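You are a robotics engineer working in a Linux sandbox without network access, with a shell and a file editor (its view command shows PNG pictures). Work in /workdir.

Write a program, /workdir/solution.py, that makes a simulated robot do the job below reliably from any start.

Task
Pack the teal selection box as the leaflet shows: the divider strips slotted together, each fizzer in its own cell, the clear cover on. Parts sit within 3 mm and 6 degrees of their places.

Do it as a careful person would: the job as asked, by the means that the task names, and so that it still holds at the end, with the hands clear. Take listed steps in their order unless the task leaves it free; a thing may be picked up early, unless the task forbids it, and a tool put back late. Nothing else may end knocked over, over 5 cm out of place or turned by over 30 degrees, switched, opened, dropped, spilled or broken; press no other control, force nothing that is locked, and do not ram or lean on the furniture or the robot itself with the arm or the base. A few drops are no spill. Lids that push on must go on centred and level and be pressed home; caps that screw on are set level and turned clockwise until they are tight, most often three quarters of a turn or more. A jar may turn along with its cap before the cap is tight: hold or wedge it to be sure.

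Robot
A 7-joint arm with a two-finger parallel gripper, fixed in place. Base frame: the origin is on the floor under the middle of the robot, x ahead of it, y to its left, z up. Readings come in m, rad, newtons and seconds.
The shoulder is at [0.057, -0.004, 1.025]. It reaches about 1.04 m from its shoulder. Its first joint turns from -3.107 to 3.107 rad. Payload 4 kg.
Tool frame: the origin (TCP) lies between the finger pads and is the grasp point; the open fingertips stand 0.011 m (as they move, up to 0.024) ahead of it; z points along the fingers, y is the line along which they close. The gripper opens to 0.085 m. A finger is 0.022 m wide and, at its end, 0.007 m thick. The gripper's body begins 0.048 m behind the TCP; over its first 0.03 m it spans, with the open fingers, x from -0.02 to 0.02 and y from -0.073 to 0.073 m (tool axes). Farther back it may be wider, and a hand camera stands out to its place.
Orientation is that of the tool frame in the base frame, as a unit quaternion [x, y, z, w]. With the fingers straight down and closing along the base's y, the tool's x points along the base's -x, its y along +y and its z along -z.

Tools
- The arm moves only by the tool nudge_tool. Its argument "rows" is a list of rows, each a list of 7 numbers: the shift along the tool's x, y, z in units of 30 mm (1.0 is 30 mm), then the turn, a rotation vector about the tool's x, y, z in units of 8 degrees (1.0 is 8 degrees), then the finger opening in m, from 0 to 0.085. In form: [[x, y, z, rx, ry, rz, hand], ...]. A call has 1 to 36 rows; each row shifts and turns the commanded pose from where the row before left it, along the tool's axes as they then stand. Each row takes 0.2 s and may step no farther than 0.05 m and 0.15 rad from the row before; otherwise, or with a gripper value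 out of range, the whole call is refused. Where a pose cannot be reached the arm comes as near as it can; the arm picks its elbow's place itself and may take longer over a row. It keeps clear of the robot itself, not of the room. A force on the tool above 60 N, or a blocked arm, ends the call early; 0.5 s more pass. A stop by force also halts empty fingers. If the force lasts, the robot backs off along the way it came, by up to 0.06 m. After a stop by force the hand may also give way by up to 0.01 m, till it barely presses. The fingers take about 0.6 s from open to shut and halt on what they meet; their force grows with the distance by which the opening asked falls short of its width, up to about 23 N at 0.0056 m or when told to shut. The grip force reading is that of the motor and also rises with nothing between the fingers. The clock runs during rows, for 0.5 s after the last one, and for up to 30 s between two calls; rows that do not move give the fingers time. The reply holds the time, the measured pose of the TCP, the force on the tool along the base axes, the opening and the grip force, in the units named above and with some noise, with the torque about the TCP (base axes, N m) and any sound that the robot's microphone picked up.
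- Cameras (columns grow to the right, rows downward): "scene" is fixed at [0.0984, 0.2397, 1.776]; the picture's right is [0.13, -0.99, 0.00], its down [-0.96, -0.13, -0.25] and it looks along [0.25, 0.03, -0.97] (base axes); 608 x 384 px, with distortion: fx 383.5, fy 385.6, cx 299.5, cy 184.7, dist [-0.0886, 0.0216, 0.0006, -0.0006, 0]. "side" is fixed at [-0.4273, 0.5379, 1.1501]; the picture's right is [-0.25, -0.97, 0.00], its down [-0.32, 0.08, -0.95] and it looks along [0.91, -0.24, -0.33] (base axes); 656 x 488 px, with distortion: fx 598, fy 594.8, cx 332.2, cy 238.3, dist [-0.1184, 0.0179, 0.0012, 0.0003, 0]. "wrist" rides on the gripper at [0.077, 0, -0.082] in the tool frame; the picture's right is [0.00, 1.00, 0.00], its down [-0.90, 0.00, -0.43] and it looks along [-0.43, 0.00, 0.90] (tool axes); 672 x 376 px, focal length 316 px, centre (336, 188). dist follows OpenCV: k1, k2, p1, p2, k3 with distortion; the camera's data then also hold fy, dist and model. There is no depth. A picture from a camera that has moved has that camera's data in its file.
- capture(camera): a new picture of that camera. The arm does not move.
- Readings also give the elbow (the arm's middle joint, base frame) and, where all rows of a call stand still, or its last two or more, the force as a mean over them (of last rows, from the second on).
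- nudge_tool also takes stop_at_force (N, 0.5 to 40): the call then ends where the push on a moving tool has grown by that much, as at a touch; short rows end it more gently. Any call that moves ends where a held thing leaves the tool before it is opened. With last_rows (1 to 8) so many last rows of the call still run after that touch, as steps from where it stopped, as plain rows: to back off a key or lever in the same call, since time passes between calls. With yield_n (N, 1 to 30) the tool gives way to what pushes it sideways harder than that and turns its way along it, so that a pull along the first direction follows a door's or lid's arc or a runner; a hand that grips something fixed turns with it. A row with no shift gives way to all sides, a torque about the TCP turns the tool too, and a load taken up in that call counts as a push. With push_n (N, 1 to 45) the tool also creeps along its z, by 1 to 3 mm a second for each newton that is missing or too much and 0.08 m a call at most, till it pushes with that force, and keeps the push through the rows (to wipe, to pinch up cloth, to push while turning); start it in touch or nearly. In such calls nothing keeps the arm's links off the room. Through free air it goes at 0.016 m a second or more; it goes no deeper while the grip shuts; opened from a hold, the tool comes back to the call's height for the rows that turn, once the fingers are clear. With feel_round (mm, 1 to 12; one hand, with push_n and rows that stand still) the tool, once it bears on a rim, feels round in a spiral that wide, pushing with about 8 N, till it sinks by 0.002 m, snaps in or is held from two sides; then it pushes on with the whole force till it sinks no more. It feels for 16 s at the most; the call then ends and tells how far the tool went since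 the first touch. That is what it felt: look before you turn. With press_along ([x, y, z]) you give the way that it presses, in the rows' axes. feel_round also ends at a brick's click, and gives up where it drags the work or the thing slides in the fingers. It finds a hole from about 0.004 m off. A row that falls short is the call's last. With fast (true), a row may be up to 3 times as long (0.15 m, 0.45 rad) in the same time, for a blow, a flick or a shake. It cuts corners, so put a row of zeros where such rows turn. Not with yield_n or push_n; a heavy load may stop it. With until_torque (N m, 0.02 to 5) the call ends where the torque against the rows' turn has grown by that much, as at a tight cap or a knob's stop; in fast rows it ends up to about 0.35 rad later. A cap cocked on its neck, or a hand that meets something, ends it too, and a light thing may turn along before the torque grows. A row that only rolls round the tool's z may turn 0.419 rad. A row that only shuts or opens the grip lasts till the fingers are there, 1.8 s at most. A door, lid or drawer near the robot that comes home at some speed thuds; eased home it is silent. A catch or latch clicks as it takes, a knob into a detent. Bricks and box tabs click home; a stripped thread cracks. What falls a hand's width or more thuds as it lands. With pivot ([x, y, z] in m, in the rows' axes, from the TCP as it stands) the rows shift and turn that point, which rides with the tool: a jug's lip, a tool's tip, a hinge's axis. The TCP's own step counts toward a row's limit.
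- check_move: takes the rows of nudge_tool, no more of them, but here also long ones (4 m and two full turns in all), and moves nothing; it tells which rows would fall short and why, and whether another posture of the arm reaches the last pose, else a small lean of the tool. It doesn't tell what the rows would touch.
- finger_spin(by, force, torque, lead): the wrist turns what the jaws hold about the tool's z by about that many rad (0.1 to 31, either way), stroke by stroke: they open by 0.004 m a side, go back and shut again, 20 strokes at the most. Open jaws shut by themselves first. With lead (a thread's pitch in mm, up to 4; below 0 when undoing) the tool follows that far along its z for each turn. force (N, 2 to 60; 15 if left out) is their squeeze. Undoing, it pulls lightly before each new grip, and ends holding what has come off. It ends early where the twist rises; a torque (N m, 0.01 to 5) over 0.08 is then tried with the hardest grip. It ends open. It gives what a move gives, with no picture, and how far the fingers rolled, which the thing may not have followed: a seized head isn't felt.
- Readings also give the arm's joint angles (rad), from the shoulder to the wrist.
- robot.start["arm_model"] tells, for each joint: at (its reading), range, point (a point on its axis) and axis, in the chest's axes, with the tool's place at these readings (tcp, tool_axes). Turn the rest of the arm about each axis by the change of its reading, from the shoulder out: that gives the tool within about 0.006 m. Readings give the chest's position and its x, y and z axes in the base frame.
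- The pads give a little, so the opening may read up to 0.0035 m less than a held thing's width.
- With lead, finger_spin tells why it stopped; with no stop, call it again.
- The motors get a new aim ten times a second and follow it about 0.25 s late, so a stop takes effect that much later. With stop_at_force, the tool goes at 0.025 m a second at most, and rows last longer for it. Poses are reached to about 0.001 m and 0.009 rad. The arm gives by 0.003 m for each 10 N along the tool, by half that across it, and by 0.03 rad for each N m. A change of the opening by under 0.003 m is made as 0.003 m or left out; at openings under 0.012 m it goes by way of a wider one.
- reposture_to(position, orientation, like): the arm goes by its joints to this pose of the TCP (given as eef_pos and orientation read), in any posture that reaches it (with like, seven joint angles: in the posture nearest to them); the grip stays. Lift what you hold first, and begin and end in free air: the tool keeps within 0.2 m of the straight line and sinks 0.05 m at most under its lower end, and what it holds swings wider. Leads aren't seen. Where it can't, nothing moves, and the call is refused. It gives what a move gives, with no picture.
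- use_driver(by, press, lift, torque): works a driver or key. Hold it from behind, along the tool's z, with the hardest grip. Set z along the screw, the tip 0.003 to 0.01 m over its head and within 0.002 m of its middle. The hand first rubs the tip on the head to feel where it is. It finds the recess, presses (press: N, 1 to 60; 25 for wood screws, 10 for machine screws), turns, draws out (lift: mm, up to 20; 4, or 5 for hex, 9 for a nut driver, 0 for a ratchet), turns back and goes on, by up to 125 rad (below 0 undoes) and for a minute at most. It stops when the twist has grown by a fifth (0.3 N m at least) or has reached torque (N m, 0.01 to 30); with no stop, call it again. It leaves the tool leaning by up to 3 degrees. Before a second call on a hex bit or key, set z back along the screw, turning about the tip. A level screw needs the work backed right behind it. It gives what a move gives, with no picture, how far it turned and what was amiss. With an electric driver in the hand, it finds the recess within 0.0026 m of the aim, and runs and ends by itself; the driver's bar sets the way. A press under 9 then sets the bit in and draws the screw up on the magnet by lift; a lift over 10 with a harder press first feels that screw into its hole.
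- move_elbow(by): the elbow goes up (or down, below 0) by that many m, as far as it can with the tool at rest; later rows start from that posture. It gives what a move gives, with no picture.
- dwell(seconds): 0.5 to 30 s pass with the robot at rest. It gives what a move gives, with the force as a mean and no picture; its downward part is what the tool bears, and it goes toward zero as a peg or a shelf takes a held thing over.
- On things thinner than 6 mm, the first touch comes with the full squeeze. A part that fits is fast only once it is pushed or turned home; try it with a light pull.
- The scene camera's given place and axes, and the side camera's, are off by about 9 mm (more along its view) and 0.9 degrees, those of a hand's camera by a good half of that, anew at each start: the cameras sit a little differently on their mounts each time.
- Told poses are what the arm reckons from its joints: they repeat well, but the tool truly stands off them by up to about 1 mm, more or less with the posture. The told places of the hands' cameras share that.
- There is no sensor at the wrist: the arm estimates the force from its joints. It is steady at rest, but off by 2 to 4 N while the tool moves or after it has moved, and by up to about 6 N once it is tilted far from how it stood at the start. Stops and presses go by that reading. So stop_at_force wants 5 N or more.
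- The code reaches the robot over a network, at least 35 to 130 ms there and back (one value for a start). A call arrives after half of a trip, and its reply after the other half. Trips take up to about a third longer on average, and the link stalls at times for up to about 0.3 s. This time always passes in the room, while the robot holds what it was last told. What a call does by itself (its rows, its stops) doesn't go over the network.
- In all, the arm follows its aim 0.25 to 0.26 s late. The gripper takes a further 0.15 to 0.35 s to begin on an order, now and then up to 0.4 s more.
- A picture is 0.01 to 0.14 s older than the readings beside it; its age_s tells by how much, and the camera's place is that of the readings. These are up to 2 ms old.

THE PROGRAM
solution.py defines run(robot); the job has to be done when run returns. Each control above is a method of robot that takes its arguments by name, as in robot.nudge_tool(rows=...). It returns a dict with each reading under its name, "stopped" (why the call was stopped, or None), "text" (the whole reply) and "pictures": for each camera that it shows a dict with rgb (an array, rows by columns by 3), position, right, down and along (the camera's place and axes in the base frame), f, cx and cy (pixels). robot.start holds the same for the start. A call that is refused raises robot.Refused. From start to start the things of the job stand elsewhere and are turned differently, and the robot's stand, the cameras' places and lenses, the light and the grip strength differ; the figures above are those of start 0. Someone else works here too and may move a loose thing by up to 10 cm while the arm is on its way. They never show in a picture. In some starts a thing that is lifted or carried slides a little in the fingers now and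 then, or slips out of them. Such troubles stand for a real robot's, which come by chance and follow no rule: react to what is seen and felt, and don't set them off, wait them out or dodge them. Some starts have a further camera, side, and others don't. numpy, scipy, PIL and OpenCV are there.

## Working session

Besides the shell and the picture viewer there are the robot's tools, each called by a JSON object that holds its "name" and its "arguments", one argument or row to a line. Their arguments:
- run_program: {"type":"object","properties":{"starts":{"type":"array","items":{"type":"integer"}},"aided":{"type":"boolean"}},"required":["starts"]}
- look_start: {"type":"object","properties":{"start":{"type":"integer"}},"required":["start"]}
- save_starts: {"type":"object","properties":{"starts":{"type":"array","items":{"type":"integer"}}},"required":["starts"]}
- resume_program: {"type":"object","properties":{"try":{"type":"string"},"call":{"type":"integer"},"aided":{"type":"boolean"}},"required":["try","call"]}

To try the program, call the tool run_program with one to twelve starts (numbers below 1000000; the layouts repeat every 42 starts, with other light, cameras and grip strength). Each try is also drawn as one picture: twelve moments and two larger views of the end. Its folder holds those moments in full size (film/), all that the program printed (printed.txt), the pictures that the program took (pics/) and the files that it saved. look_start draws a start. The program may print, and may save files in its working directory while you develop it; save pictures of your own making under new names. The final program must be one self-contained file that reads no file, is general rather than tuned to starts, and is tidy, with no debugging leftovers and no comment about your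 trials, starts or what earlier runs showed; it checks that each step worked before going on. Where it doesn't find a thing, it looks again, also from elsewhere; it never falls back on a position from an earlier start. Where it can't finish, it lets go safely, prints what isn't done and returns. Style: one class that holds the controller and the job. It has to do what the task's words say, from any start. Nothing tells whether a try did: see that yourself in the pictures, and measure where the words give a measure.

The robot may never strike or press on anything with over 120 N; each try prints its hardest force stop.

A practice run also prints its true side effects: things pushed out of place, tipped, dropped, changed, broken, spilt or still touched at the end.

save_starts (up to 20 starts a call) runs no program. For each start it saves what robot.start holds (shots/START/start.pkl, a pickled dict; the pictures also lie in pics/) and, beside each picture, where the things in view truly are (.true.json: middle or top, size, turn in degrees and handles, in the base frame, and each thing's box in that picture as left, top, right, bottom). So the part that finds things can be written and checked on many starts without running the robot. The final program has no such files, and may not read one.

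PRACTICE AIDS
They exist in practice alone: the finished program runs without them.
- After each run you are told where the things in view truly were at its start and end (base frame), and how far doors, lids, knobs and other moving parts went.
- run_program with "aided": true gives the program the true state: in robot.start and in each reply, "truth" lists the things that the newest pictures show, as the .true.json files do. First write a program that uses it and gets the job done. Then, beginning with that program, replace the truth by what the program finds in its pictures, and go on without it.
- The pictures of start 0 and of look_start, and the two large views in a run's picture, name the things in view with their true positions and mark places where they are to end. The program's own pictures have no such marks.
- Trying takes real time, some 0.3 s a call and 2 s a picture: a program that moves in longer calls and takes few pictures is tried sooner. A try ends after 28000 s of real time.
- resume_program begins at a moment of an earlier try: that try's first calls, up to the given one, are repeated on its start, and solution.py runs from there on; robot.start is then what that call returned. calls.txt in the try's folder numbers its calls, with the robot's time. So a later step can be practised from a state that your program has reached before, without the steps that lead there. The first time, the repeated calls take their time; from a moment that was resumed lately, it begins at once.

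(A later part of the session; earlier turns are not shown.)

View /workdir/dev/m.png

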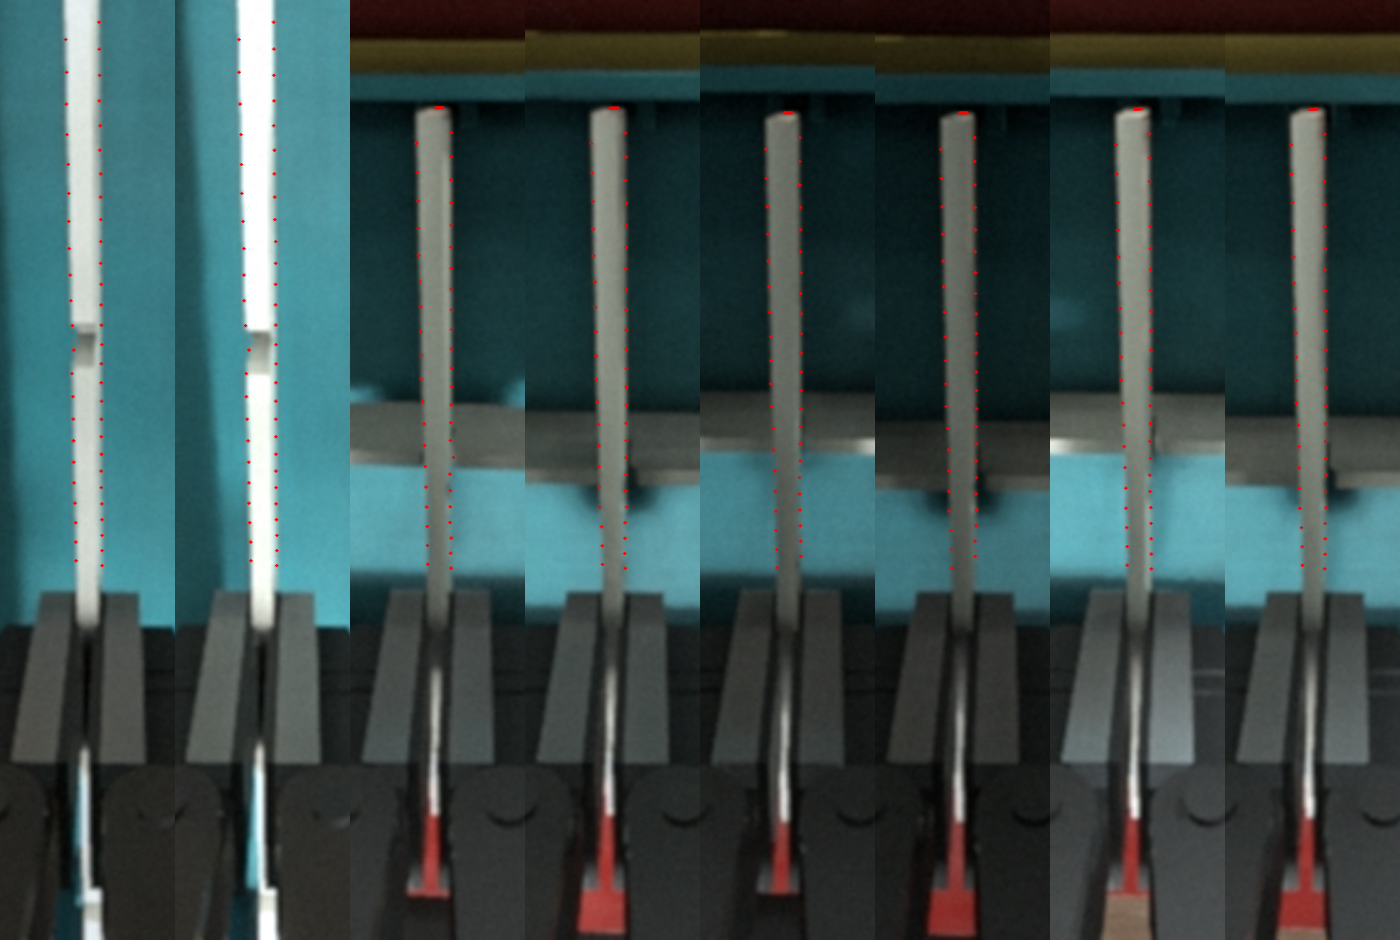

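```bash
cd /workdir; ls; ls src dev runs; cat src/a_head.py
```

```text
dev
pics
runs
shots
solution.py
src
start0
dev:
base.py
build.sh
design.py
fitbox.py
fz.py
fz2.py
fz3.py
hooks.py
m.png
mont.py
mp.py
q0.npy
rp.py
shape.py
sol.py
t1.py
t2.py
t3.py
t4.py
t5.py
t6.py
truth.py
vis.py
x_collect.py

runs:
002_start1
005_start0
006_start0
007_start0
008_start0
009_start0
010_start0
011_start10
011_start22
011_start25
011_start4
011_start8
011_start9

src:
a_head.py
b_arm.py
c_cam.py
d_box.py
e_strip.py
f_fizz.py
z_run.py
"""Pack the selection box: slot the dividers in, fill the cells, put the cover on.

Everything is found with the hand camera, whose mount is first calibrated on the box.
Poses are 4x4 matrices in the base frame, lengths are in metres.
"""
from types import SimpleNamespace

import cv2
import numpy as np
from scipy.optimize import least_squares
from scipy.spatial.transform import Rotation

MM = 0.001
DEG = np.pi / 180
UP = np.array([0.0, 0.0, 1.0])

# The work place. Heights are above the table top.
TABLE = 0.74
BOARD = 0.0075
SURVEY = 0.42
WIDE = 0.085

# The hand camera's nominal place and axes (right, down, along) in the tool frame.
CAMERA = np.array([[0, -0.90283, -0.43, 0.077],
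                   [1, 0, 0, 0],
                   [0, -0.43, 0.90283, -0.0817],
                   [0, 0, 0, 1]])

# The box: origin on the table under its middle, label on the -y wall.
TRAY = np.array([0.107, 0.056])
RIM, PLINTH, FLOOR, RIBS = 0.028, 0.008, 0.004, 0.019
PITCH = 0.052

# The strips: origin in the middle of the top edge. RACK is how they stand on their board.
LONG, SHORT, STRIP_HEIGHT, STRIP_THICK = 0.206, 0.104, 0.022, 0.003
RACK = [(LONG, 0, 0), (SHORT, -0.061, -0.023), (SHORT, 0.061, -0.023), (SHORT, 0, -0.046)]

# The fizzers in the leaflet's order: origin in the middle, axes as the box's once packed.
# Their cell, colour (as chroma), symmetry and the ways to close the fingers on them, in degrees.
FIZZERS = {"heart": ((-1.5, 0.5), (0.35, 0.15), 1, 90),
           "star": ((-0.5, 0.5), (0.06, -0.54), 5, 90),
           "egg": ((0.5, 0.5), (-0.27, 0.27), 1, 0),
           "round": ((1.5, 0.5), (0.3, -0.31), 24, 0),
           "clover": ((-1.5, -0.5), (-0.34, -0.235), 4, 45),
           "flower": ((-0.5, -0.5), (0.105, 0.36), 6, 0),
           "square": ((0.5, -0.5), (0.55, 0.02), 4, 0),
           "hexagon": ((1.5, -0.5), (-0.02, 0.01), 6, 0)}
TALL = 0.032

# The leaflet: origin in the middle of its lower edge, leaning back along +y.
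LEAFLET_WIDTH, LEAFLET_SLOPE = 0.42, 54 * DEG


def pose(x=0.0, y=0.0, z=0.0, yaw=0.0):
    c, s = np.cos(yaw), np.sin(yaw)
    return np.array([[c, -s, 0, x], [s, c, 0, y], [0, 0, 1, z], [0, 0, 0, 1]], float)


def turn(rotvec):
    out = np.eye(4)
    out[:3, :3] = cv2.Rodrigues(np.array(rotvec, float))[0]
    return out


def rotvec(frame):
    return Rotation.from_matrix(frame[:3, :3]).as_rotvec()


def inverse(frame):
    out = np.eye(4)
    out[:3, :3] = frame[:3, :3].T
    out[:3, 3] = -out[:3, :3] @ frame[:3, 3]
    return out


def apply(frame, points):
    return np.asarray(points, float) @ frame[:3, :3].T + frame[:3, 3]


def shifted(frame, by):
    out = frame.copy()
    out[:3, 3] += by
    return out


def nudged(frame, step):
    """The frame shifted by step[:3] and turned about its origin by step[3:], in base axes."""
    out = turn(step[3:]) @ frame
    out[:3, 3] = frame[:3, 3] + step[:3]
    return out


def wrap(angle, period=2 * np.pi):
    return (angle + period / 2) % period - period / 2


def yaw_of(frame):
    return np.arctan2(frame[1, 0], frame[0, 0])


def tilt_of(frame):
    return np.arccos(np.clip(frame[2, 2], -1, 1))


def hand_pose(point, heading, lean=0.0):
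    """Fingers down at a point, the camera looking along the heading."""
    return pose(*point, heading) @ np.diag([-1.0, 1, -1, 1]) @ turn([0, lean, 0])


def heading_of(tool):
    ahead = np.cross(tool[:3, 1], UP) - tool[:3, 0]
    return np.arctan2(ahead[1], ahead[0])


def finger_reach(opening):
    """How far the fingertips stand ahead of the TCP."""
    return np.sqrt(0.057 ** 2 - (opening / 2 - 0.005) ** 2) - 0.0325


def grid(*axes):
    return np.stack(np.meshgrid(*axes, indexing="ij"), -1).reshape(-1, len(axes))


def ramp(value, low, high):
    return np.clip((value - low) / (high - low), 0, 1)


def sample(image, pixels):
    pixels = pixels.astype(np.float32)
    return cv2.remap(image, pixels[..., 0], pixels[..., 1], cv2.INTER_LINEAR)


def segments(lines):
    """Points, tangents and outward directions along (start, end, outward, count) lines."""
    parts = [(np.linspace(a, b, n), np.tile(np.subtract(b, a), (n, 1)), np.tile(out, (n, 1)))
             for a, b, out, n in lines]
    return [np.vstack(column).astype(float) for column in zip(*parts)]


# Each cue gives, for colours, a signal that falls across the thing's outline, and how much
# a colour looks like the thing.
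def teal_cue(rgb):
    r, g, b = np.moveaxis(rgb, -1, 0)
    return (g + b) / 2 - r, ramp((np.minimum(g, b) - r) / (r + g + b + 12), 0.02, 0.09)


def white_cue(rgb):
    low, high = rgb.min(-1), rgb.max(-1)
    return low, ramp((high - low) / (high + 8), 0.32, 0.18) * ramp(low, 35, 60)


def chroma(rgb):
    logs = np.log(np.maximum(rgb, 0) + 10)
    return logs[..., ::2] - logs[..., 1:2]


def fizzer_outline(name):
    t = np.arange(60) * 6 * DEG
    sin, cos = np.sin(t), np.cos(t)
    if name == "heart":
        return np.c_[18.3 * sin ** 3, 2.9 + 1.145 * np.cos(np.outer(t, (1, 2, 3, 4))) @ (13, -5, -2, -1)] * MM
    if name == "egg":
        return np.c_[15 * sin * (1 - 0.16 * cos), 18.9 * cos] * MM
    radius = {"star": 15.7 + 4.25 * np.cos(5 * t), "round": 17.4, "clover": 15.8 + 3 * np.cos(4 * t),
              "flower": 15.75 + 2.7 * np.cos(6 * t), "square": 15.45 / (sin ** 6 + cos ** 6) ** (1 / 6),
              "hexagon": 16.9 / np.cos(t % (60 * DEG) - 30 * DEG)}[name]
    return np.c_[radius * sin, radius * cos] * MM


def fizzer_rings(name):
    """The outline at the flat foot, and at three heights of the rounded top."""
    outline = fizzer_outline(name)
    return np.array([np.c_[outline * scale, np.full(len(outline), TALL / 2 - depth)]
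                     for depth, scale in ((TALL, 1), (0.0055, 1), (0.0018, 0.93), (0, 0.79))])
```

```bash
cd /workdir; cat src/b_arm.py; cat src/c_cam.py
```

```text
class Packer:
    def __init__(self, robot):
        self.robot = robot
        self.reading = robot.start
        self.opening = WIDE
        self.mount = np.zeros(6)
        self.bias = np.zeros(3)
        self.white = np.zeros(2)
        model = robot.start["arm_model"]
        joints = np.array(model["point"])
        self.shoulder = np.r_[joints[0, :2], joints[1, 2]] + robot.start["chest position"]
        self.arm_length = np.linalg.norm(joints[[3, 5]] - joints[[1, 3]], axis=1).sum()
        self.hand_length = np.linalg.norm(joints[5] - model["tcp"])
        self.box = self.leaflet = self.cover = None
        self.load = np.zeros((0, 3))
        self.strips = []
        self.fizzers = [SimpleNamespace(name=name, cell=np.array(cell), colour=np.array(colour), symmetry=symmetry,
                                        closing=closing, rings=fizzer_rings(name), frame=None)
                        for name, (cell, colour, symmetry, closing) in FIZZERS.items()]
        self.done = []

    # ------------------------------------------------------------------ the arm

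    @property
    def tool(self):
        out = np.eye(4)
        out[:3, :3] = Rotation.from_quat(self.reading["orientation"]).as_matrix()
        out[:3, 3] = self.reading["eef_pos"] + self.bias
        return out

    def stretch(self, tool):
        """From the shoulder to the wrist."""
        return apply(tool, (0, 0, -self.hand_length)) - self.shoulder

    def spare_reach(self, tool):
        return self.arm_length - np.linalg.norm(self.stretch(tool))

    def winding(self, tool):
        """How far the hand is turned from the middle of the wrist's range."""
        stretch = self.stretch(tool)
        return wrap(heading_of(tool) - np.arctan2(stretch[1], stretch[0]) + np.pi)

    def strain(self, tool):
        """A cost that grows as a pose nears the end of the arm's reach or of the wrist's range."""
        spare = min(self.spare_reach(tool), self.spare_reach(shifted(tool, UP * 0.04)))
        return (0.3 * abs(self.winding(tool)) + 3 * ramp(abs(self.winding(tool)), 140 * DEG, np.pi)
                + 2 * ramp(spare, 0.02, 0.008) + 1000 * max(0.008 - spare, 0))

    def turn_to(self, goal):
        """The turn about the vertical that takes the hand to a pose within the wrist's range."""
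        tool, roll = self.tool, self.reading["joint angles"][6]
        short = wrap(heading_of(goal) - heading_of(tool))
        end = roll + wrap(self.winding(tool) - roll) + short
        end += wrap(self.winding(goal) - end)
        return short - 2 * np.pi * np.sign(end) if abs(end) > 200 * DEG and abs(short) > 30 * DEG else short

    def line(self, start, goal, step, spin=None):
        """Poses along a straight line, drawn in where the arm would be stretched out."""
        spin = wrap(heading_of(goal) - heading_of(start)) if spin is None else spin
        rest = rotvec(inverse(pose(yaw=spin) @ start) @ goal)
        shift = goal[:3, 3] - start[:3, 3]
        count = int(max(np.linalg.norm(shift) / step, (abs(spin) + np.linalg.norm(rest)) / 0.14)) + 1
        way = []
        for part in np.arange(1, count + 1) / count:
            now = pose(yaw=spin * part) @ start @ turn(rest * part)
            now[:3, 3] = start[:3, 3] + shift * part
            way.append(shifted(now, self.stretch(now) * (1.5, 1.5, 0) * min(self.spare_reach(now) - 0.005, 0)))
        return way

    def follow(self, way, **options):
        """Takes the tool through these poses; false if it was stopped or fell short."""
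        for first in range(0, len(way), 30):
            rows, last = [], self.tool
            for now in way[first:first + 30]:
                delta = inverse(last) @ now
                count = int(max(np.linalg.norm(delta[:3, 3]) / 0.049, np.linalg.norm(rotvec(delta)) / 0.149)) + 1
                rows += [[*(delta[:3, 3] / 0.03 / count), *(rotvec(delta) / (8 * DEG) / count), self.opening]] * count
                last = now
            self.reading = self.robot.nudge_tool(rows=np.array(rows[:36], float).tolist(), **options)
            error = inverse(last) @ self.tool
            if self.reading["stopped"] or np.linalg.norm(error[:3, 3]) > 0.006 or np.linalg.norm(rotvec(error)) > 0.05:
                self.note("short", error)
                return False
        return True

    def move(self, *goals, step=0.04, **options):
        way = [self.tool]
        for goal in goals:
            way += self.line(way[-1], goal, step)
        return self.follow(way[1:], **options)

    def travel(self, goal, height=0.0, step=0.035):
        """Up to a safe height, across with the turn that the wrist allows, and down."""
        start, spin = self.tool, self.turn_to(goal)
        points = np.vstack([self.hand_points(self.opening), self.load])
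        for top in max(TABLE + height, min(start[2, 3], goal[2, 3])) + np.arange(15) * 0.02:
            high, over = (shifted(end, UP * max(top - end[2, 3], 0)) for end in (start, goal))
            way = self.line(high, over, step, spin)
            if all(self.back_gap(apply(tool, points)) > 0.006 for tool in way):
                break
        if top > start[2, 3] + MM:
            way = self.line(start, high, step) + way
        if top > goal[2, 3] + MM:
            way += self.line(over, goal, step)
        return self.follow(way + way[-1:])

    def grip(self, opening):
        self.opening = float(np.clip(opening, 0, WIDE))
        self.reading = self.robot.nudge_tool(rows=[[0] * 6 + [self.opening]] * 2)
        return self.reading["grip_width"]

    def settle(self, goal, lever, within):
        """Comes down on a pose until it is met closely over a lever's length: short steps would only stick."""
        for _ in range(4):
            if not self.move(shifted(goal, UP * 0.008), goal, step=0.005):
                return False
            error = self.tool[:2, 3] - goal[:2, 3]
            if np.linalg.norm(error) + abs(wrap(heading_of(self.tool) - heading_of(goal))) * lever < within:
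                break
        return True

    def lower(self, goal, force=6, step=0.0015):
        """Straight down to a pose's height or to a touch; gives how far above that height it ended."""
        self.move(shifted(self.tool, UP * (goal[2, 3] - self.tool[2, 3])), step=step, stop_at_force=force)
        return self.tool[2, 3] - goal[2, 3]

    @staticmethod
    def hand_points(opening):
        tip, half = finger_reach(opening), opening / 2
        side = np.vstack([grid([-0.011, 0, 0.011], [half, half + 0.007], tip - np.array([0, 0.012, 0.024, 0.036])),
                          grid([-0.013, 0.013], [half + 0.022], [tip - 0.042]),
                          grid([-0.02, 0.02], [0.02, 0.06 + 0.3 * half], [-0.048, -0.078]),
                          grid([-0.058, 0.06, 0.1], [0.02], [-0.075, -0.11]),
                          grid([0.09], [0.045], [-0.14]),
                          grid([-0.04, 0.04], [0.04], [-0.09, -0.14, -0.2, -0.26, -0.32])])
        return np.vstack([side, side * [1, -1, 1]])

    def back_gap(self, points):
        """How far points are from the leaflet and from the things that stand beside it."""
        if self.leaflet is None:
            return np.inf
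        sheet = self.leaflet @ turn([LEAFLET_SLOPE, 0, 0]) @ pose(y=0.165, z=-0.02)
        return min(self.block_gap(points, sheet, (LEAFLET_WIDTH / 2, 0.165, 0.02)),
                   self.block_gap(points, self.leaflet @ pose(0.55, 0.21), (0.22, 0.2, 0.15)),
                   self.block_gap(points, self.leaflet @ pose(-0.55, 0.21), (0.22, 0.2, 0.02)))

    @staticmethod
    def block_gap(points, frame, half):
        beyond = np.abs(apply(inverse(frame), points)) - half
        return (np.linalg.norm(np.maximum(beyond, 0), axis=1) + np.minimum(beyond.max(1), 0)).min()

    # ------------------------------------------------------------------ the cameras

    def look(self, camera="wrist"):
        picture = self.robot.capture(camera=camera)["pictures"][camera]
        view = self.view_of(picture)
        if camera == "wrist":
            view.tool = view.told @ inverse(CAMERA)
            view.opening = self.reading["grip_width"]
            self.bias = view.tool[:3, 3] - self.reading["eef_pos"]
            self.mask_fingers(view)
        return view

    @staticmethod
    def view_of(picture):
        told = np.eye(4)
        u, _, v = np.linalg.svd(np.array([picture["right"], picture["down"], picture["along"]]).T)
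        told[:3, :3], told[:3, 3] = u @ v, picture["position"]
        rgb = np.asarray(picture["rgb"], np.float32)
        return SimpleNamespace(rgb=rgb, told=told, tool=None, free=np.ones(rgb.shape[:2], np.float32),
                               focal=np.array([picture["f"], picture.get("fy", picture["f"])]),
                               centre=np.array([picture["cx"], picture["cy"]]) - 0.5,
                               dist=picture.get("dist"))

    def eye(self, view, mount=None):
        if view.tool is None:
            return view.told
        return view.tool @ nudged(CAMERA, self.mount if mount is None else mount)

    def project(self, view, points, mount=None):
        seen = apply(inverse(self.eye(view, mount)), points)
        flat = seen[..., :2] / np.maximum(seen[..., 2:], MM)
        if view.dist is not None:
            square = np.minimum((flat ** 2).sum(-1, keepdims=True), 1.5)
            flat = flat * (1 + view.dist[0] * square + view.dist[1] * square ** 2)
        return flat * view.focal + view.centre

    def blank(self, view, points, margin, free=None):
        hull = cv2.convexHull(np.clip(self.project(view, points), -4000, 4000).astype(np.int32))
        free = view.free if free is None else free
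        cv2.fillConvexPoly(free, hull, 0)
        cv2.polylines(free, [hull], True, 0, 2 * margin)

    def mask_fingers(self, view):
        tip, half = finger_reach(view.opening), view.opening / 2
        margin = 3 if self.mount.any() else 18
        for side in (1, -1):
            pad = grid([-0.011, 0.011], [half, half + 0.008], [tip, tip - 0.04])
            link = grid([-0.016, 0.016], [half, half + 0.035], [tip - 0.038, -0.05])
            for part in (pad, link):
                self.blank(view, apply(view.tool, part * [1, side, 1]), margin)
        cv2.rectangle(view.free, (0, 0), view.free.shape[::-1], 0, 6)

    def aim(self, point, distance, heading, lean=0.0, aside=0.0):
        """The tool pose from which a point is seen from this far, tipped and raised as reach and room ask."""
        tool = hand_pose((0, 0, 0), heading, lean)
        tool = shifted(tool, -apply(tool @ CAMERA, (-aside, -0.08 * distance, distance)))
        axis = np.cross(point, UP) / np.hypot(*point[:2])
        for tip in np.arange(0, 0.8, 0.04):
            goal = shifted(turn(axis * tip) @ tool, point)
            hand = apply(goal, self.hand_points(WIDE))
            lift = max(TABLE + 0.06 - hand[:, 2].min(), 0)
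            while self.back_gap(hand + UP * lift) < 0.012:
                lift += 0.01
            goal = shifted(goal, UP * lift)
            if self.spare_reach(goal) > 0.012:
                break
        return goal

    def plan_view(self, view, middle, half, height, cell):
        """The picture laid on a level plane: colours, where they are known, and each cell's place."""
        steps = np.arange(-half, half, cell)
        places = grid(middle[0] + steps, middle[1] + steps, [TABLE + height]).reshape(len(steps), -1, 3)
        pixels = self.project(view, places)
        return sample(view.rgb, pixels), sample(view.free, pixels), places

    @staticmethod
    def match(scores, places, patches, yaws):
        """Best score and pose of a pattern of (x, y, half length, half width, weight) patches."""
        cell = places[1, 0, 0] - places[0, 0, 0]
        size = int(max(np.hypot(abs(x) + a, abs(y) + b) for x, y, a, b, _ in patches) / cell) + 2
        steps = np.arange(-size, size + 1) * cell
        best = (-np.inf, None)
        for yaw in yaws:
            local = grid(steps, steps) @ pose(yaw=yaw)[:2, :2]
            kernel = 0
            for x, y, a, b, weight in patches:
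                inside = ramp(np.abs(local - (x, y)) - (a, b), cell / 2, -cell / 2).prod(1)
                kernel = kernel + weight * inside / inside.sum()
            response = cv2.filter2D(scores.astype(np.float32), -1, kernel.reshape(len(steps), -1),
                                    borderType=cv2.BORDER_CONSTANT)
            peak = np.unravel_index(response.argmax(), response.shape)
            if response[peak] > best[0]:
                best = (response[peak], pose(*places[peak], yaw))
        return best

    def edges(self, view, frame, outline, cue, reach):
        """Seeks a thing's outline across each of its points: points, pixels, normals, found, in view."""
        points, tangents, outward = outline
        at = self.project(view, apply(frame, points))
        along = self.project(view, apply(frame, points + 1e-3 * tangents)) - at
        along /= np.linalg.norm(along, axis=1, keepdims=True) + 1e-12
        normal = along[:, ::-1] * (1, -1)
        away = self.project(view, apply(frame, points + 1e-4 * outward)) - at
        normal *= np.where((normal * away).sum(1, keepdims=True) < 0, -1, 1)
        steps = np.arange(-reach - 3, reach + 3.1, 0.5)
        line = at[:, None] + steps[:, None] * normal[:, None]
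        signal, like = cue(sum(sample(view.rgb, line + side * along[:, None]) for side in (-1.5, 0, 1.5)) / 3)
        fall = signal[:, :-2] - signal[:, 2:]
        if fall.ndim == 3:
            fall = np.linalg.norm(fall, axis=2)
        like = np.maximum(like[:, :-12], like[:, 3:-9])
        score = np.sqrt(np.maximum(fall[:, 5:-5], 0)) * like * sample(view.free, line[:, 6:-6])
        each = np.arange(len(points))[:, None]
        peak = (score * (1 - 0.4 * (steps[6:-6] / reach) ** 2)).argmax(1)[:, None]
        near = peak + 5 + np.arange(-3, 4)
        weight = np.maximum(fall[each, near] - 0.5 * fall[each, peak + 5], 0) + 1e-9
        offset = (weight * steps[near + 1]).sum(1) / weight.sum(1)
        found = score[each, peak][:, 0] > 1.8
        return points, at + offset[:, None] * normal, normal, found, sample(view.free, at[:, None])[:, 0] > 0.5

    def fit(self, views, start, seek, freedom, reaches, axes=None):
        """Fits a pose to the edges that seek finds; freedom is the doubt along and about the axes.

        Gives the pose and the share of the outline in view that lies on an edge."""
        frame, total = start, np.zeros(6)
        basis = np.kron(np.eye(2), (start if axes is None else axes)[:3, :3]) * np.maximum(freedom, 1e-9)
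        for reach in reaches:
            found = [(view, *seek(view, frame, reach)) for view in views]
            scale = max(reach / 4, 0.6)
            for _ in range(3):
                matrix, vector, agree = np.eye(6), -total, []
                for view, points, pixels, normals, weight, visible in found:
                    eye, points = self.eye(view), apply(frame, points)
                    seen = apply(inverse(eye), points)
                    flat = seen[:, :2] / np.maximum(seen[:, 2:], MM)
                    error = ((flat * view.focal + view.centre - pixels) * normals).sum(1)
                    slope = np.c_[normals, -(normals * flat).sum(1)] @ eye[:3, :3].T
                    slope *= view.focal[0] / np.maximum(seen[:, 2:], MM)
                    slope = np.c_[slope, np.cross(points - frame[:3, 3], slope)] @ basis
                    agree.append((weight * ramp(np.abs(error), 1.8, 0.8))[visible])
                    weight = weight * visible / (scale ** 2 + error ** 2 + error ** 4 / (3 * scale) ** 2)
                    matrix = matrix + slope.T @ (slope * weight[:, None])
                    vector = vector - slope.T @ (weight * error)
                total = total + np.linalg.solve(matrix, vector)
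                frame = nudged(start, basis @ total)
        agree = np.concatenate(agree)
        return frame, agree.sum() / max(len(agree), 20)
```

```bash
cd /workdir; cat src/d_box.py; cat src/f_fizz.py; cat src/z_run.py
```

```text
    # ------------------------------------------------------------------ the box and the leaflet

    def seek_box(self, view, frame, reach):
        eye = apply(inverse(frame), self.eye(view)[:3, 3])
        lines = []
        for axis, side in ((0, 1), (0, -1), (1, 1), (1, -1)):
            out, span = np.eye(3)[axis] * side, np.eye(3)[1 - axis] * (TRAY[1 - axis] - 0.004)
            middle = out * TRAY[axis] + UP * (PLINTH if eye @ out > TRAY[axis] else RIM)
            lines.append((middle - span, middle + span, out, 24 * (1 + axis)))
        return self.edges(view, frame, segments(lines), teal_cue, reach)

    def spot_box(self, view, middle, half):
        rgb, free, places = self.plan_view(view, middle, half, RIM, 0.004)
        a, b = TRAY
        patches = [(0, s * (b - 0.006), a, 0.005, 0.3) for s in (1, -1)]
        patches += [(s * (a - 0.006), 0, 0.005, b, 0.2) for s in (1, -1)]
        patches += [(0, s * (b + 0.016), a, 0.005, -0.5) for s in (1, -1)]
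        patches += [(s * (a + 0.016), 0, 0.005, b, -0.5) for s in (1, -1)]
        score, frame = self.match(teal_cue(rgb)[1] * free, places, patches, np.arange(0, 180, 4) * DEG)
        return score, shifted(frame, -UP * RIM)

    def fit_box(self, view, start, doubt=0.01):
        reaches = (14, 8, 4, 3) if doubt > 0.003 else (5, 3, 3)
        return self.fit([view], start, self.seek_box, (doubt, doubt, 0, 0, 0, 8 * doubt), reaches)

    def survey(self, point):
        """A picture from high over a point."""
        heading = np.arctan2(point[1], point[0]) - np.pi if self.leaflet is None else yaw_of(self.leaflet) - np.pi / 2
        tool = hand_pose((point[0], point[1], TABLE + SURVEY), heading, 0.25)
        self.travel(shifted(tool, -0.02 * tool[:3, 0]), SURVEY - 0.1)
        return self.look()

    def find_box(self):
        """Seeks the box where it was last, or where the fixed camera sees teal, then all round."""
        if self.box is None:
            hint = self.spot_box(self.look("scene"), (0.3, 0.3), 0.7)[1][:3, 3]
        else:
            hint = self.box[:3, 3]
        bearing = np.arctan2(hint[1], hint[0])
        others = [0.6 * np.array([np.cos(bearing + a), np.sin(bearing + a)]) for a in (0, 0.6, -0.6, 1.2, -1.2)]
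        for point in [hint[:2] * min(1, 0.72 / np.linalg.norm(hint[:2]))] + others:
            view = self.survey(point)
            score, frame = self.spot_box(view, point, 0.5)
            if score > 0.45:
                frame, share = self.fit_box(view, frame)
                if share > 0.4:
                    if self.box is not None and np.cos(yaw_of(frame) - yaw_of(self.box)) < 0:
                        frame = frame @ pose(yaw=np.pi)
                    self.box = frame
                    return view
        raise RuntimeError("the box was not found")

    def find_leaflet(self, view):
        rgb, free, places = self.plan_view(view, self.box[:2, 3], 0.4, 0, 0.004)
        half = LEAFLET_WIDTH / 2
        patches = [(0, 0.012, half - 0.004, 0.01, 1), (0, -0.008, half, 0.005, -1)]
        patches += [(s * (half + 0.016), 0.006, 0.008, 0.006, -0.2) for s in (1, -1)]
        facing = np.arctan2(self.box[1, 3], self.box[0, 3]) - np.pi / 2
        score, frame = self.match(white_cue(rgb)[1] * free, places, patches, facing + np.arange(-45, 46) * DEG)
        if score > 0.4:
            self.leaflet = frame
            sheet = grid(np.linspace(-half, half, 60), np.linspace(0.003, 0.1, 20), [0])
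            pixels = self.project(view, apply(frame @ turn([LEAFLET_SLOPE, 0, 0]), sheet))[None]
            paper = sample(view.rgb, pixels)
            self.white = np.median(chroma(paper[white_cue(paper)[1] * sample(view.free, pixels) > 0.5]), axis=0)
        return score > 0.4

    def calibrate(self):
        """Finds how the camera sits on its mount, from views of the box with the hand turned."""
        facing = yaw_of(self.leaflet) - np.pi / 2
        views, frames = [], []
        for spin, distance, lean, aside in ((0, 0.3, 0.2, 0.14), (0, 0.3, 0.2, -0.14), (0, 0.18, 0, 0),
                                            (-85, 0.28, 0.2, 0.14), (-85, 0.28, 0.2, -0.14),
                                            (85, 0.21, 0.35, 0), (85, 0.23, 0, 0)):
            self.travel(self.aim(self.box[:3, 3] + UP * RIM, distance, facing + spin * DEG, lean, aside), 0.12)
            views.append(self.look())
            frames.append(self.fit([views[-1]], self.box, self.seek_box, (0.01, 0.01, 0.005, 0, 0, 0.05), (20, 10, 5))[0])
        box = self.box
        for reach in (5, 4, 3, 3):
            found = [self.seek_box(view, frame, reach) for view, frame in zip(views, frames)]

            def errors(q):
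                frame = pose(q[6], q[7], TABLE, q[8])
                return np.concatenate([((self.project(view, apply(frame, points), q[:6]) - pixels) * normals).sum(1)[ok & seen]
                                       for view, (points, pixels, normals, ok, seen) in zip(views, found)])

            start = np.r_[self.mount, box[:2, 3], yaw_of(box)]
            q = least_squares(errors, start, x_scale=0.01, loss="soft_l1", f_scale=0.4).x
            self.mount, box = q[:6], pose(q[6], q[7], TABLE, q[8])
            frames = [box] * len(views)
        shares = [self.fit([view], box, self.seek_box, np.zeros(6), (3,))[1] for view in views]
        self.note("calibration", self.mount[:3] / MM, self.mount[3:] / DEG, shares, np.median(np.abs(errors(q))), box)
        if min(shares) < 0.55:
            self.mount = np.zeros(6)
            return False
        self.box = box
        return True

    def read_label(self):
        """Turns the box's frame so that the label is on its -y wall."""
        nearer = 0 if self.box[:2, 1] @ self.box[:2, 3] > 0 else np.pi
        for flip in (nearer, nearer + np.pi):
            frame = self.box @ pose(yaw=flip)
            options = [self.aim(frame[:3, 3], 0.3, yaw_of(frame) + a, 0, -0.15 * np.cos(a)) for a in (0, np.pi)]
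            self.travel(min(options, key=lambda tool: abs(self.turn_to(tool))), 0.12)
            view = self.look()
            frame, share = self.fit_box(view, frame)
            label = grid(np.linspace(-0.025, 0.025, 20), [-TRAY[1]], np.linspace(0.015, 0.022, 4))
            teal = teal_cue(sample(view.rgb, self.project(view, apply(frame, label))[None]))[1].mean()
            self.note("label", share, teal)
            if share > 0.5 and teal < 0.5:
                self.box = frame
                return True
        return False

    def watch_box(self, view, doubt=0.01):
        """Updates the box's pose from a picture; false if it isn't where it was."""
        frame, share = self.fit_box(view, self.box, doubt)
        self.note("box", share, inverse(self.box) @ frame)
        if share > 0.45:
            self.box = frame
        return share > 0.45

    def take_stock(self):
        for _ in range(3):
            view = self.find_box()
            if not self.find_leaflet(view) and not self.find_leaflet(self.survey(self.box[:2, 3] * 1.1)):
                continue
            if self.calibrate() and self.read_label():
                return
        raise RuntimeError("the box and the leaflet could not be measured")

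    # ------------------------------------------------------------------ seeing the fizzers

    def tint(self, fizzer, rgb):
        """How far colours are from a fizzer's, which may be paler or deeper by the light."""
        seen = chroma(rgb) - self.white
        depth = np.clip(seen @ fizzer.colour / (fizzer.colour @ fizzer.colour), 0.78, 1.6)
        off = np.linalg.norm(seen - depth[..., None] * fizzer.colour, axis=-1) / (0.6 + 0.4 * depth)
        return off + 0.2 * ramp(rgb.max(-1), 55, 25)

    def seek_fizzer(self, fizzer):
        starts = np.vstack([*fizzer.rings, *fizzer.rings[:-1]])
        ends = np.vstack([*np.roll(fizzer.rings, 1, 1), *fizzer.rings[1:]])
        angles = np.arange(72) * 5 * DEG + 0.01
        rays = np.c_[np.cos(angles), np.sin(angles)].astype(np.float32)
        across = rays[:, ::-1] * np.float32([1, -1])

        def cue(rgb):
            grey = rgb.mean(-1, keepdims=True)
            signal = (rgb - 0.6 * grey) * 90 / (grey.mean(-2, keepdims=True) + 30)
            return signal, 0.5 + 0.5 * ramp(self.tint(fizzer, rgb), 0.35, 0.1)

        def seek(view, frame, reach):
            centre = self.project(view, frame[:3, 3])
            a, b = ((self.project(view, apply(frame, p)) - centre).T.astype(np.float32) for p in (starts, ends))
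            part = across @ a / (across @ (a - b) + 1e-9)
            radius = np.where((part >= 0) & (part <= 1), rays @ a + part * (rays @ (b - a)), -1)
            outermost = radius.argmax(1)
            tangents = (ends - starts)[outermost]
            points = starts[outermost] + part[np.arange(len(rays)), outermost, None] * tangents
            return self.edges(view, frame, (points, tangents, points), cue, reach)

        return seek

    def spot_fizzer(self, fizzer, view, middle, half):
        """Places where a patch of a fizzer's colour and size stands out, best first, with their scores."""
        rgb, free, places = self.plan_view(view, middle, half, 0.024, 0.002)
        like = ramp(self.tint(fizzer, cv2.GaussianBlur(rgb, (0, 0), 0.8)), 0.13, 0.05) * free
        radius = np.hypot(*np.mgrid[-17:18, -17:18]) * 0.002
        disc, ring = radius < 0.016, (radius > 0.026) & (radius < 0.034)
        score = cv2.filter2D(like, -1, disc / disc.sum() - 1.5 * ring / ring.sum())
        peaks = (score == cv2.dilate(score, np.ones((17, 17)))) & (score > 0.25)
        spots = sorted(zip(score[peaks], places[peaks]), key=lambda spot: -spot[0])
        return [(value, place) for value, place in spots
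                if self.back_gap(place[None] - UP * 0.02) > 0.004]

    def fizzer_guesses(self, fizzer, point):
        """Poses in which a fizzer may rest at a point: upright, on its head, or on a side."""
        period = 2 * np.pi / fizzer.symmetry
        yaws = np.arange(0, period - 1e-6, period / np.ceil(period / (24 * DEG)))
        guesses = [pose(*point, yaw) @ turn([flip, 0, 0]) for yaw in yaws for flip in (0, np.pi)]
        rolls = {"heart": (0, 125, -125), "egg": (90, -90)}.get(fizzer.name, (fizzer.closing + 90,))
        return guesses + [pose(*point, yaw) @ turn([-np.pi / 2, 0, 0]) @ pose(yaw=roll * DEG)
                          for yaw in np.arange(12) * 30 * DEG for roll in rolls]

    def measure_fizzer(self, fizzer, views, point):
        """The best of all resting poses near a point, and the share of its outline that is seen."""
        seek = self.seek_fizzer(fizzer)
        freedom = (0.004, 0.004, 0.004, 0.1, 0.1, 0.2)
        fits = [self.fit(views, guess, seek, freedom, (11, 7, 5)) for guess in self.fizzer_guesses(fizzer, point)]
        fits.sort(key=lambda fit: -fit[1])
        fits = [self.fit(views, frame, seek, freedom, (7, 5, 4, 4)) for frame, _ in fits[:10]]
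        self.note("fits", [(round(tilt_of(f) / DEG), s) for f, s in sorted(fits, key=lambda fit: -fit[1])])
        return max(fits, key=lambda fit: fit[1] + 0.02 * fit[0][2, 2])

    def run(self):
        self.take_stock()
        self.fit_dividers()


def run(robot):
    Packer(robot).run()
```

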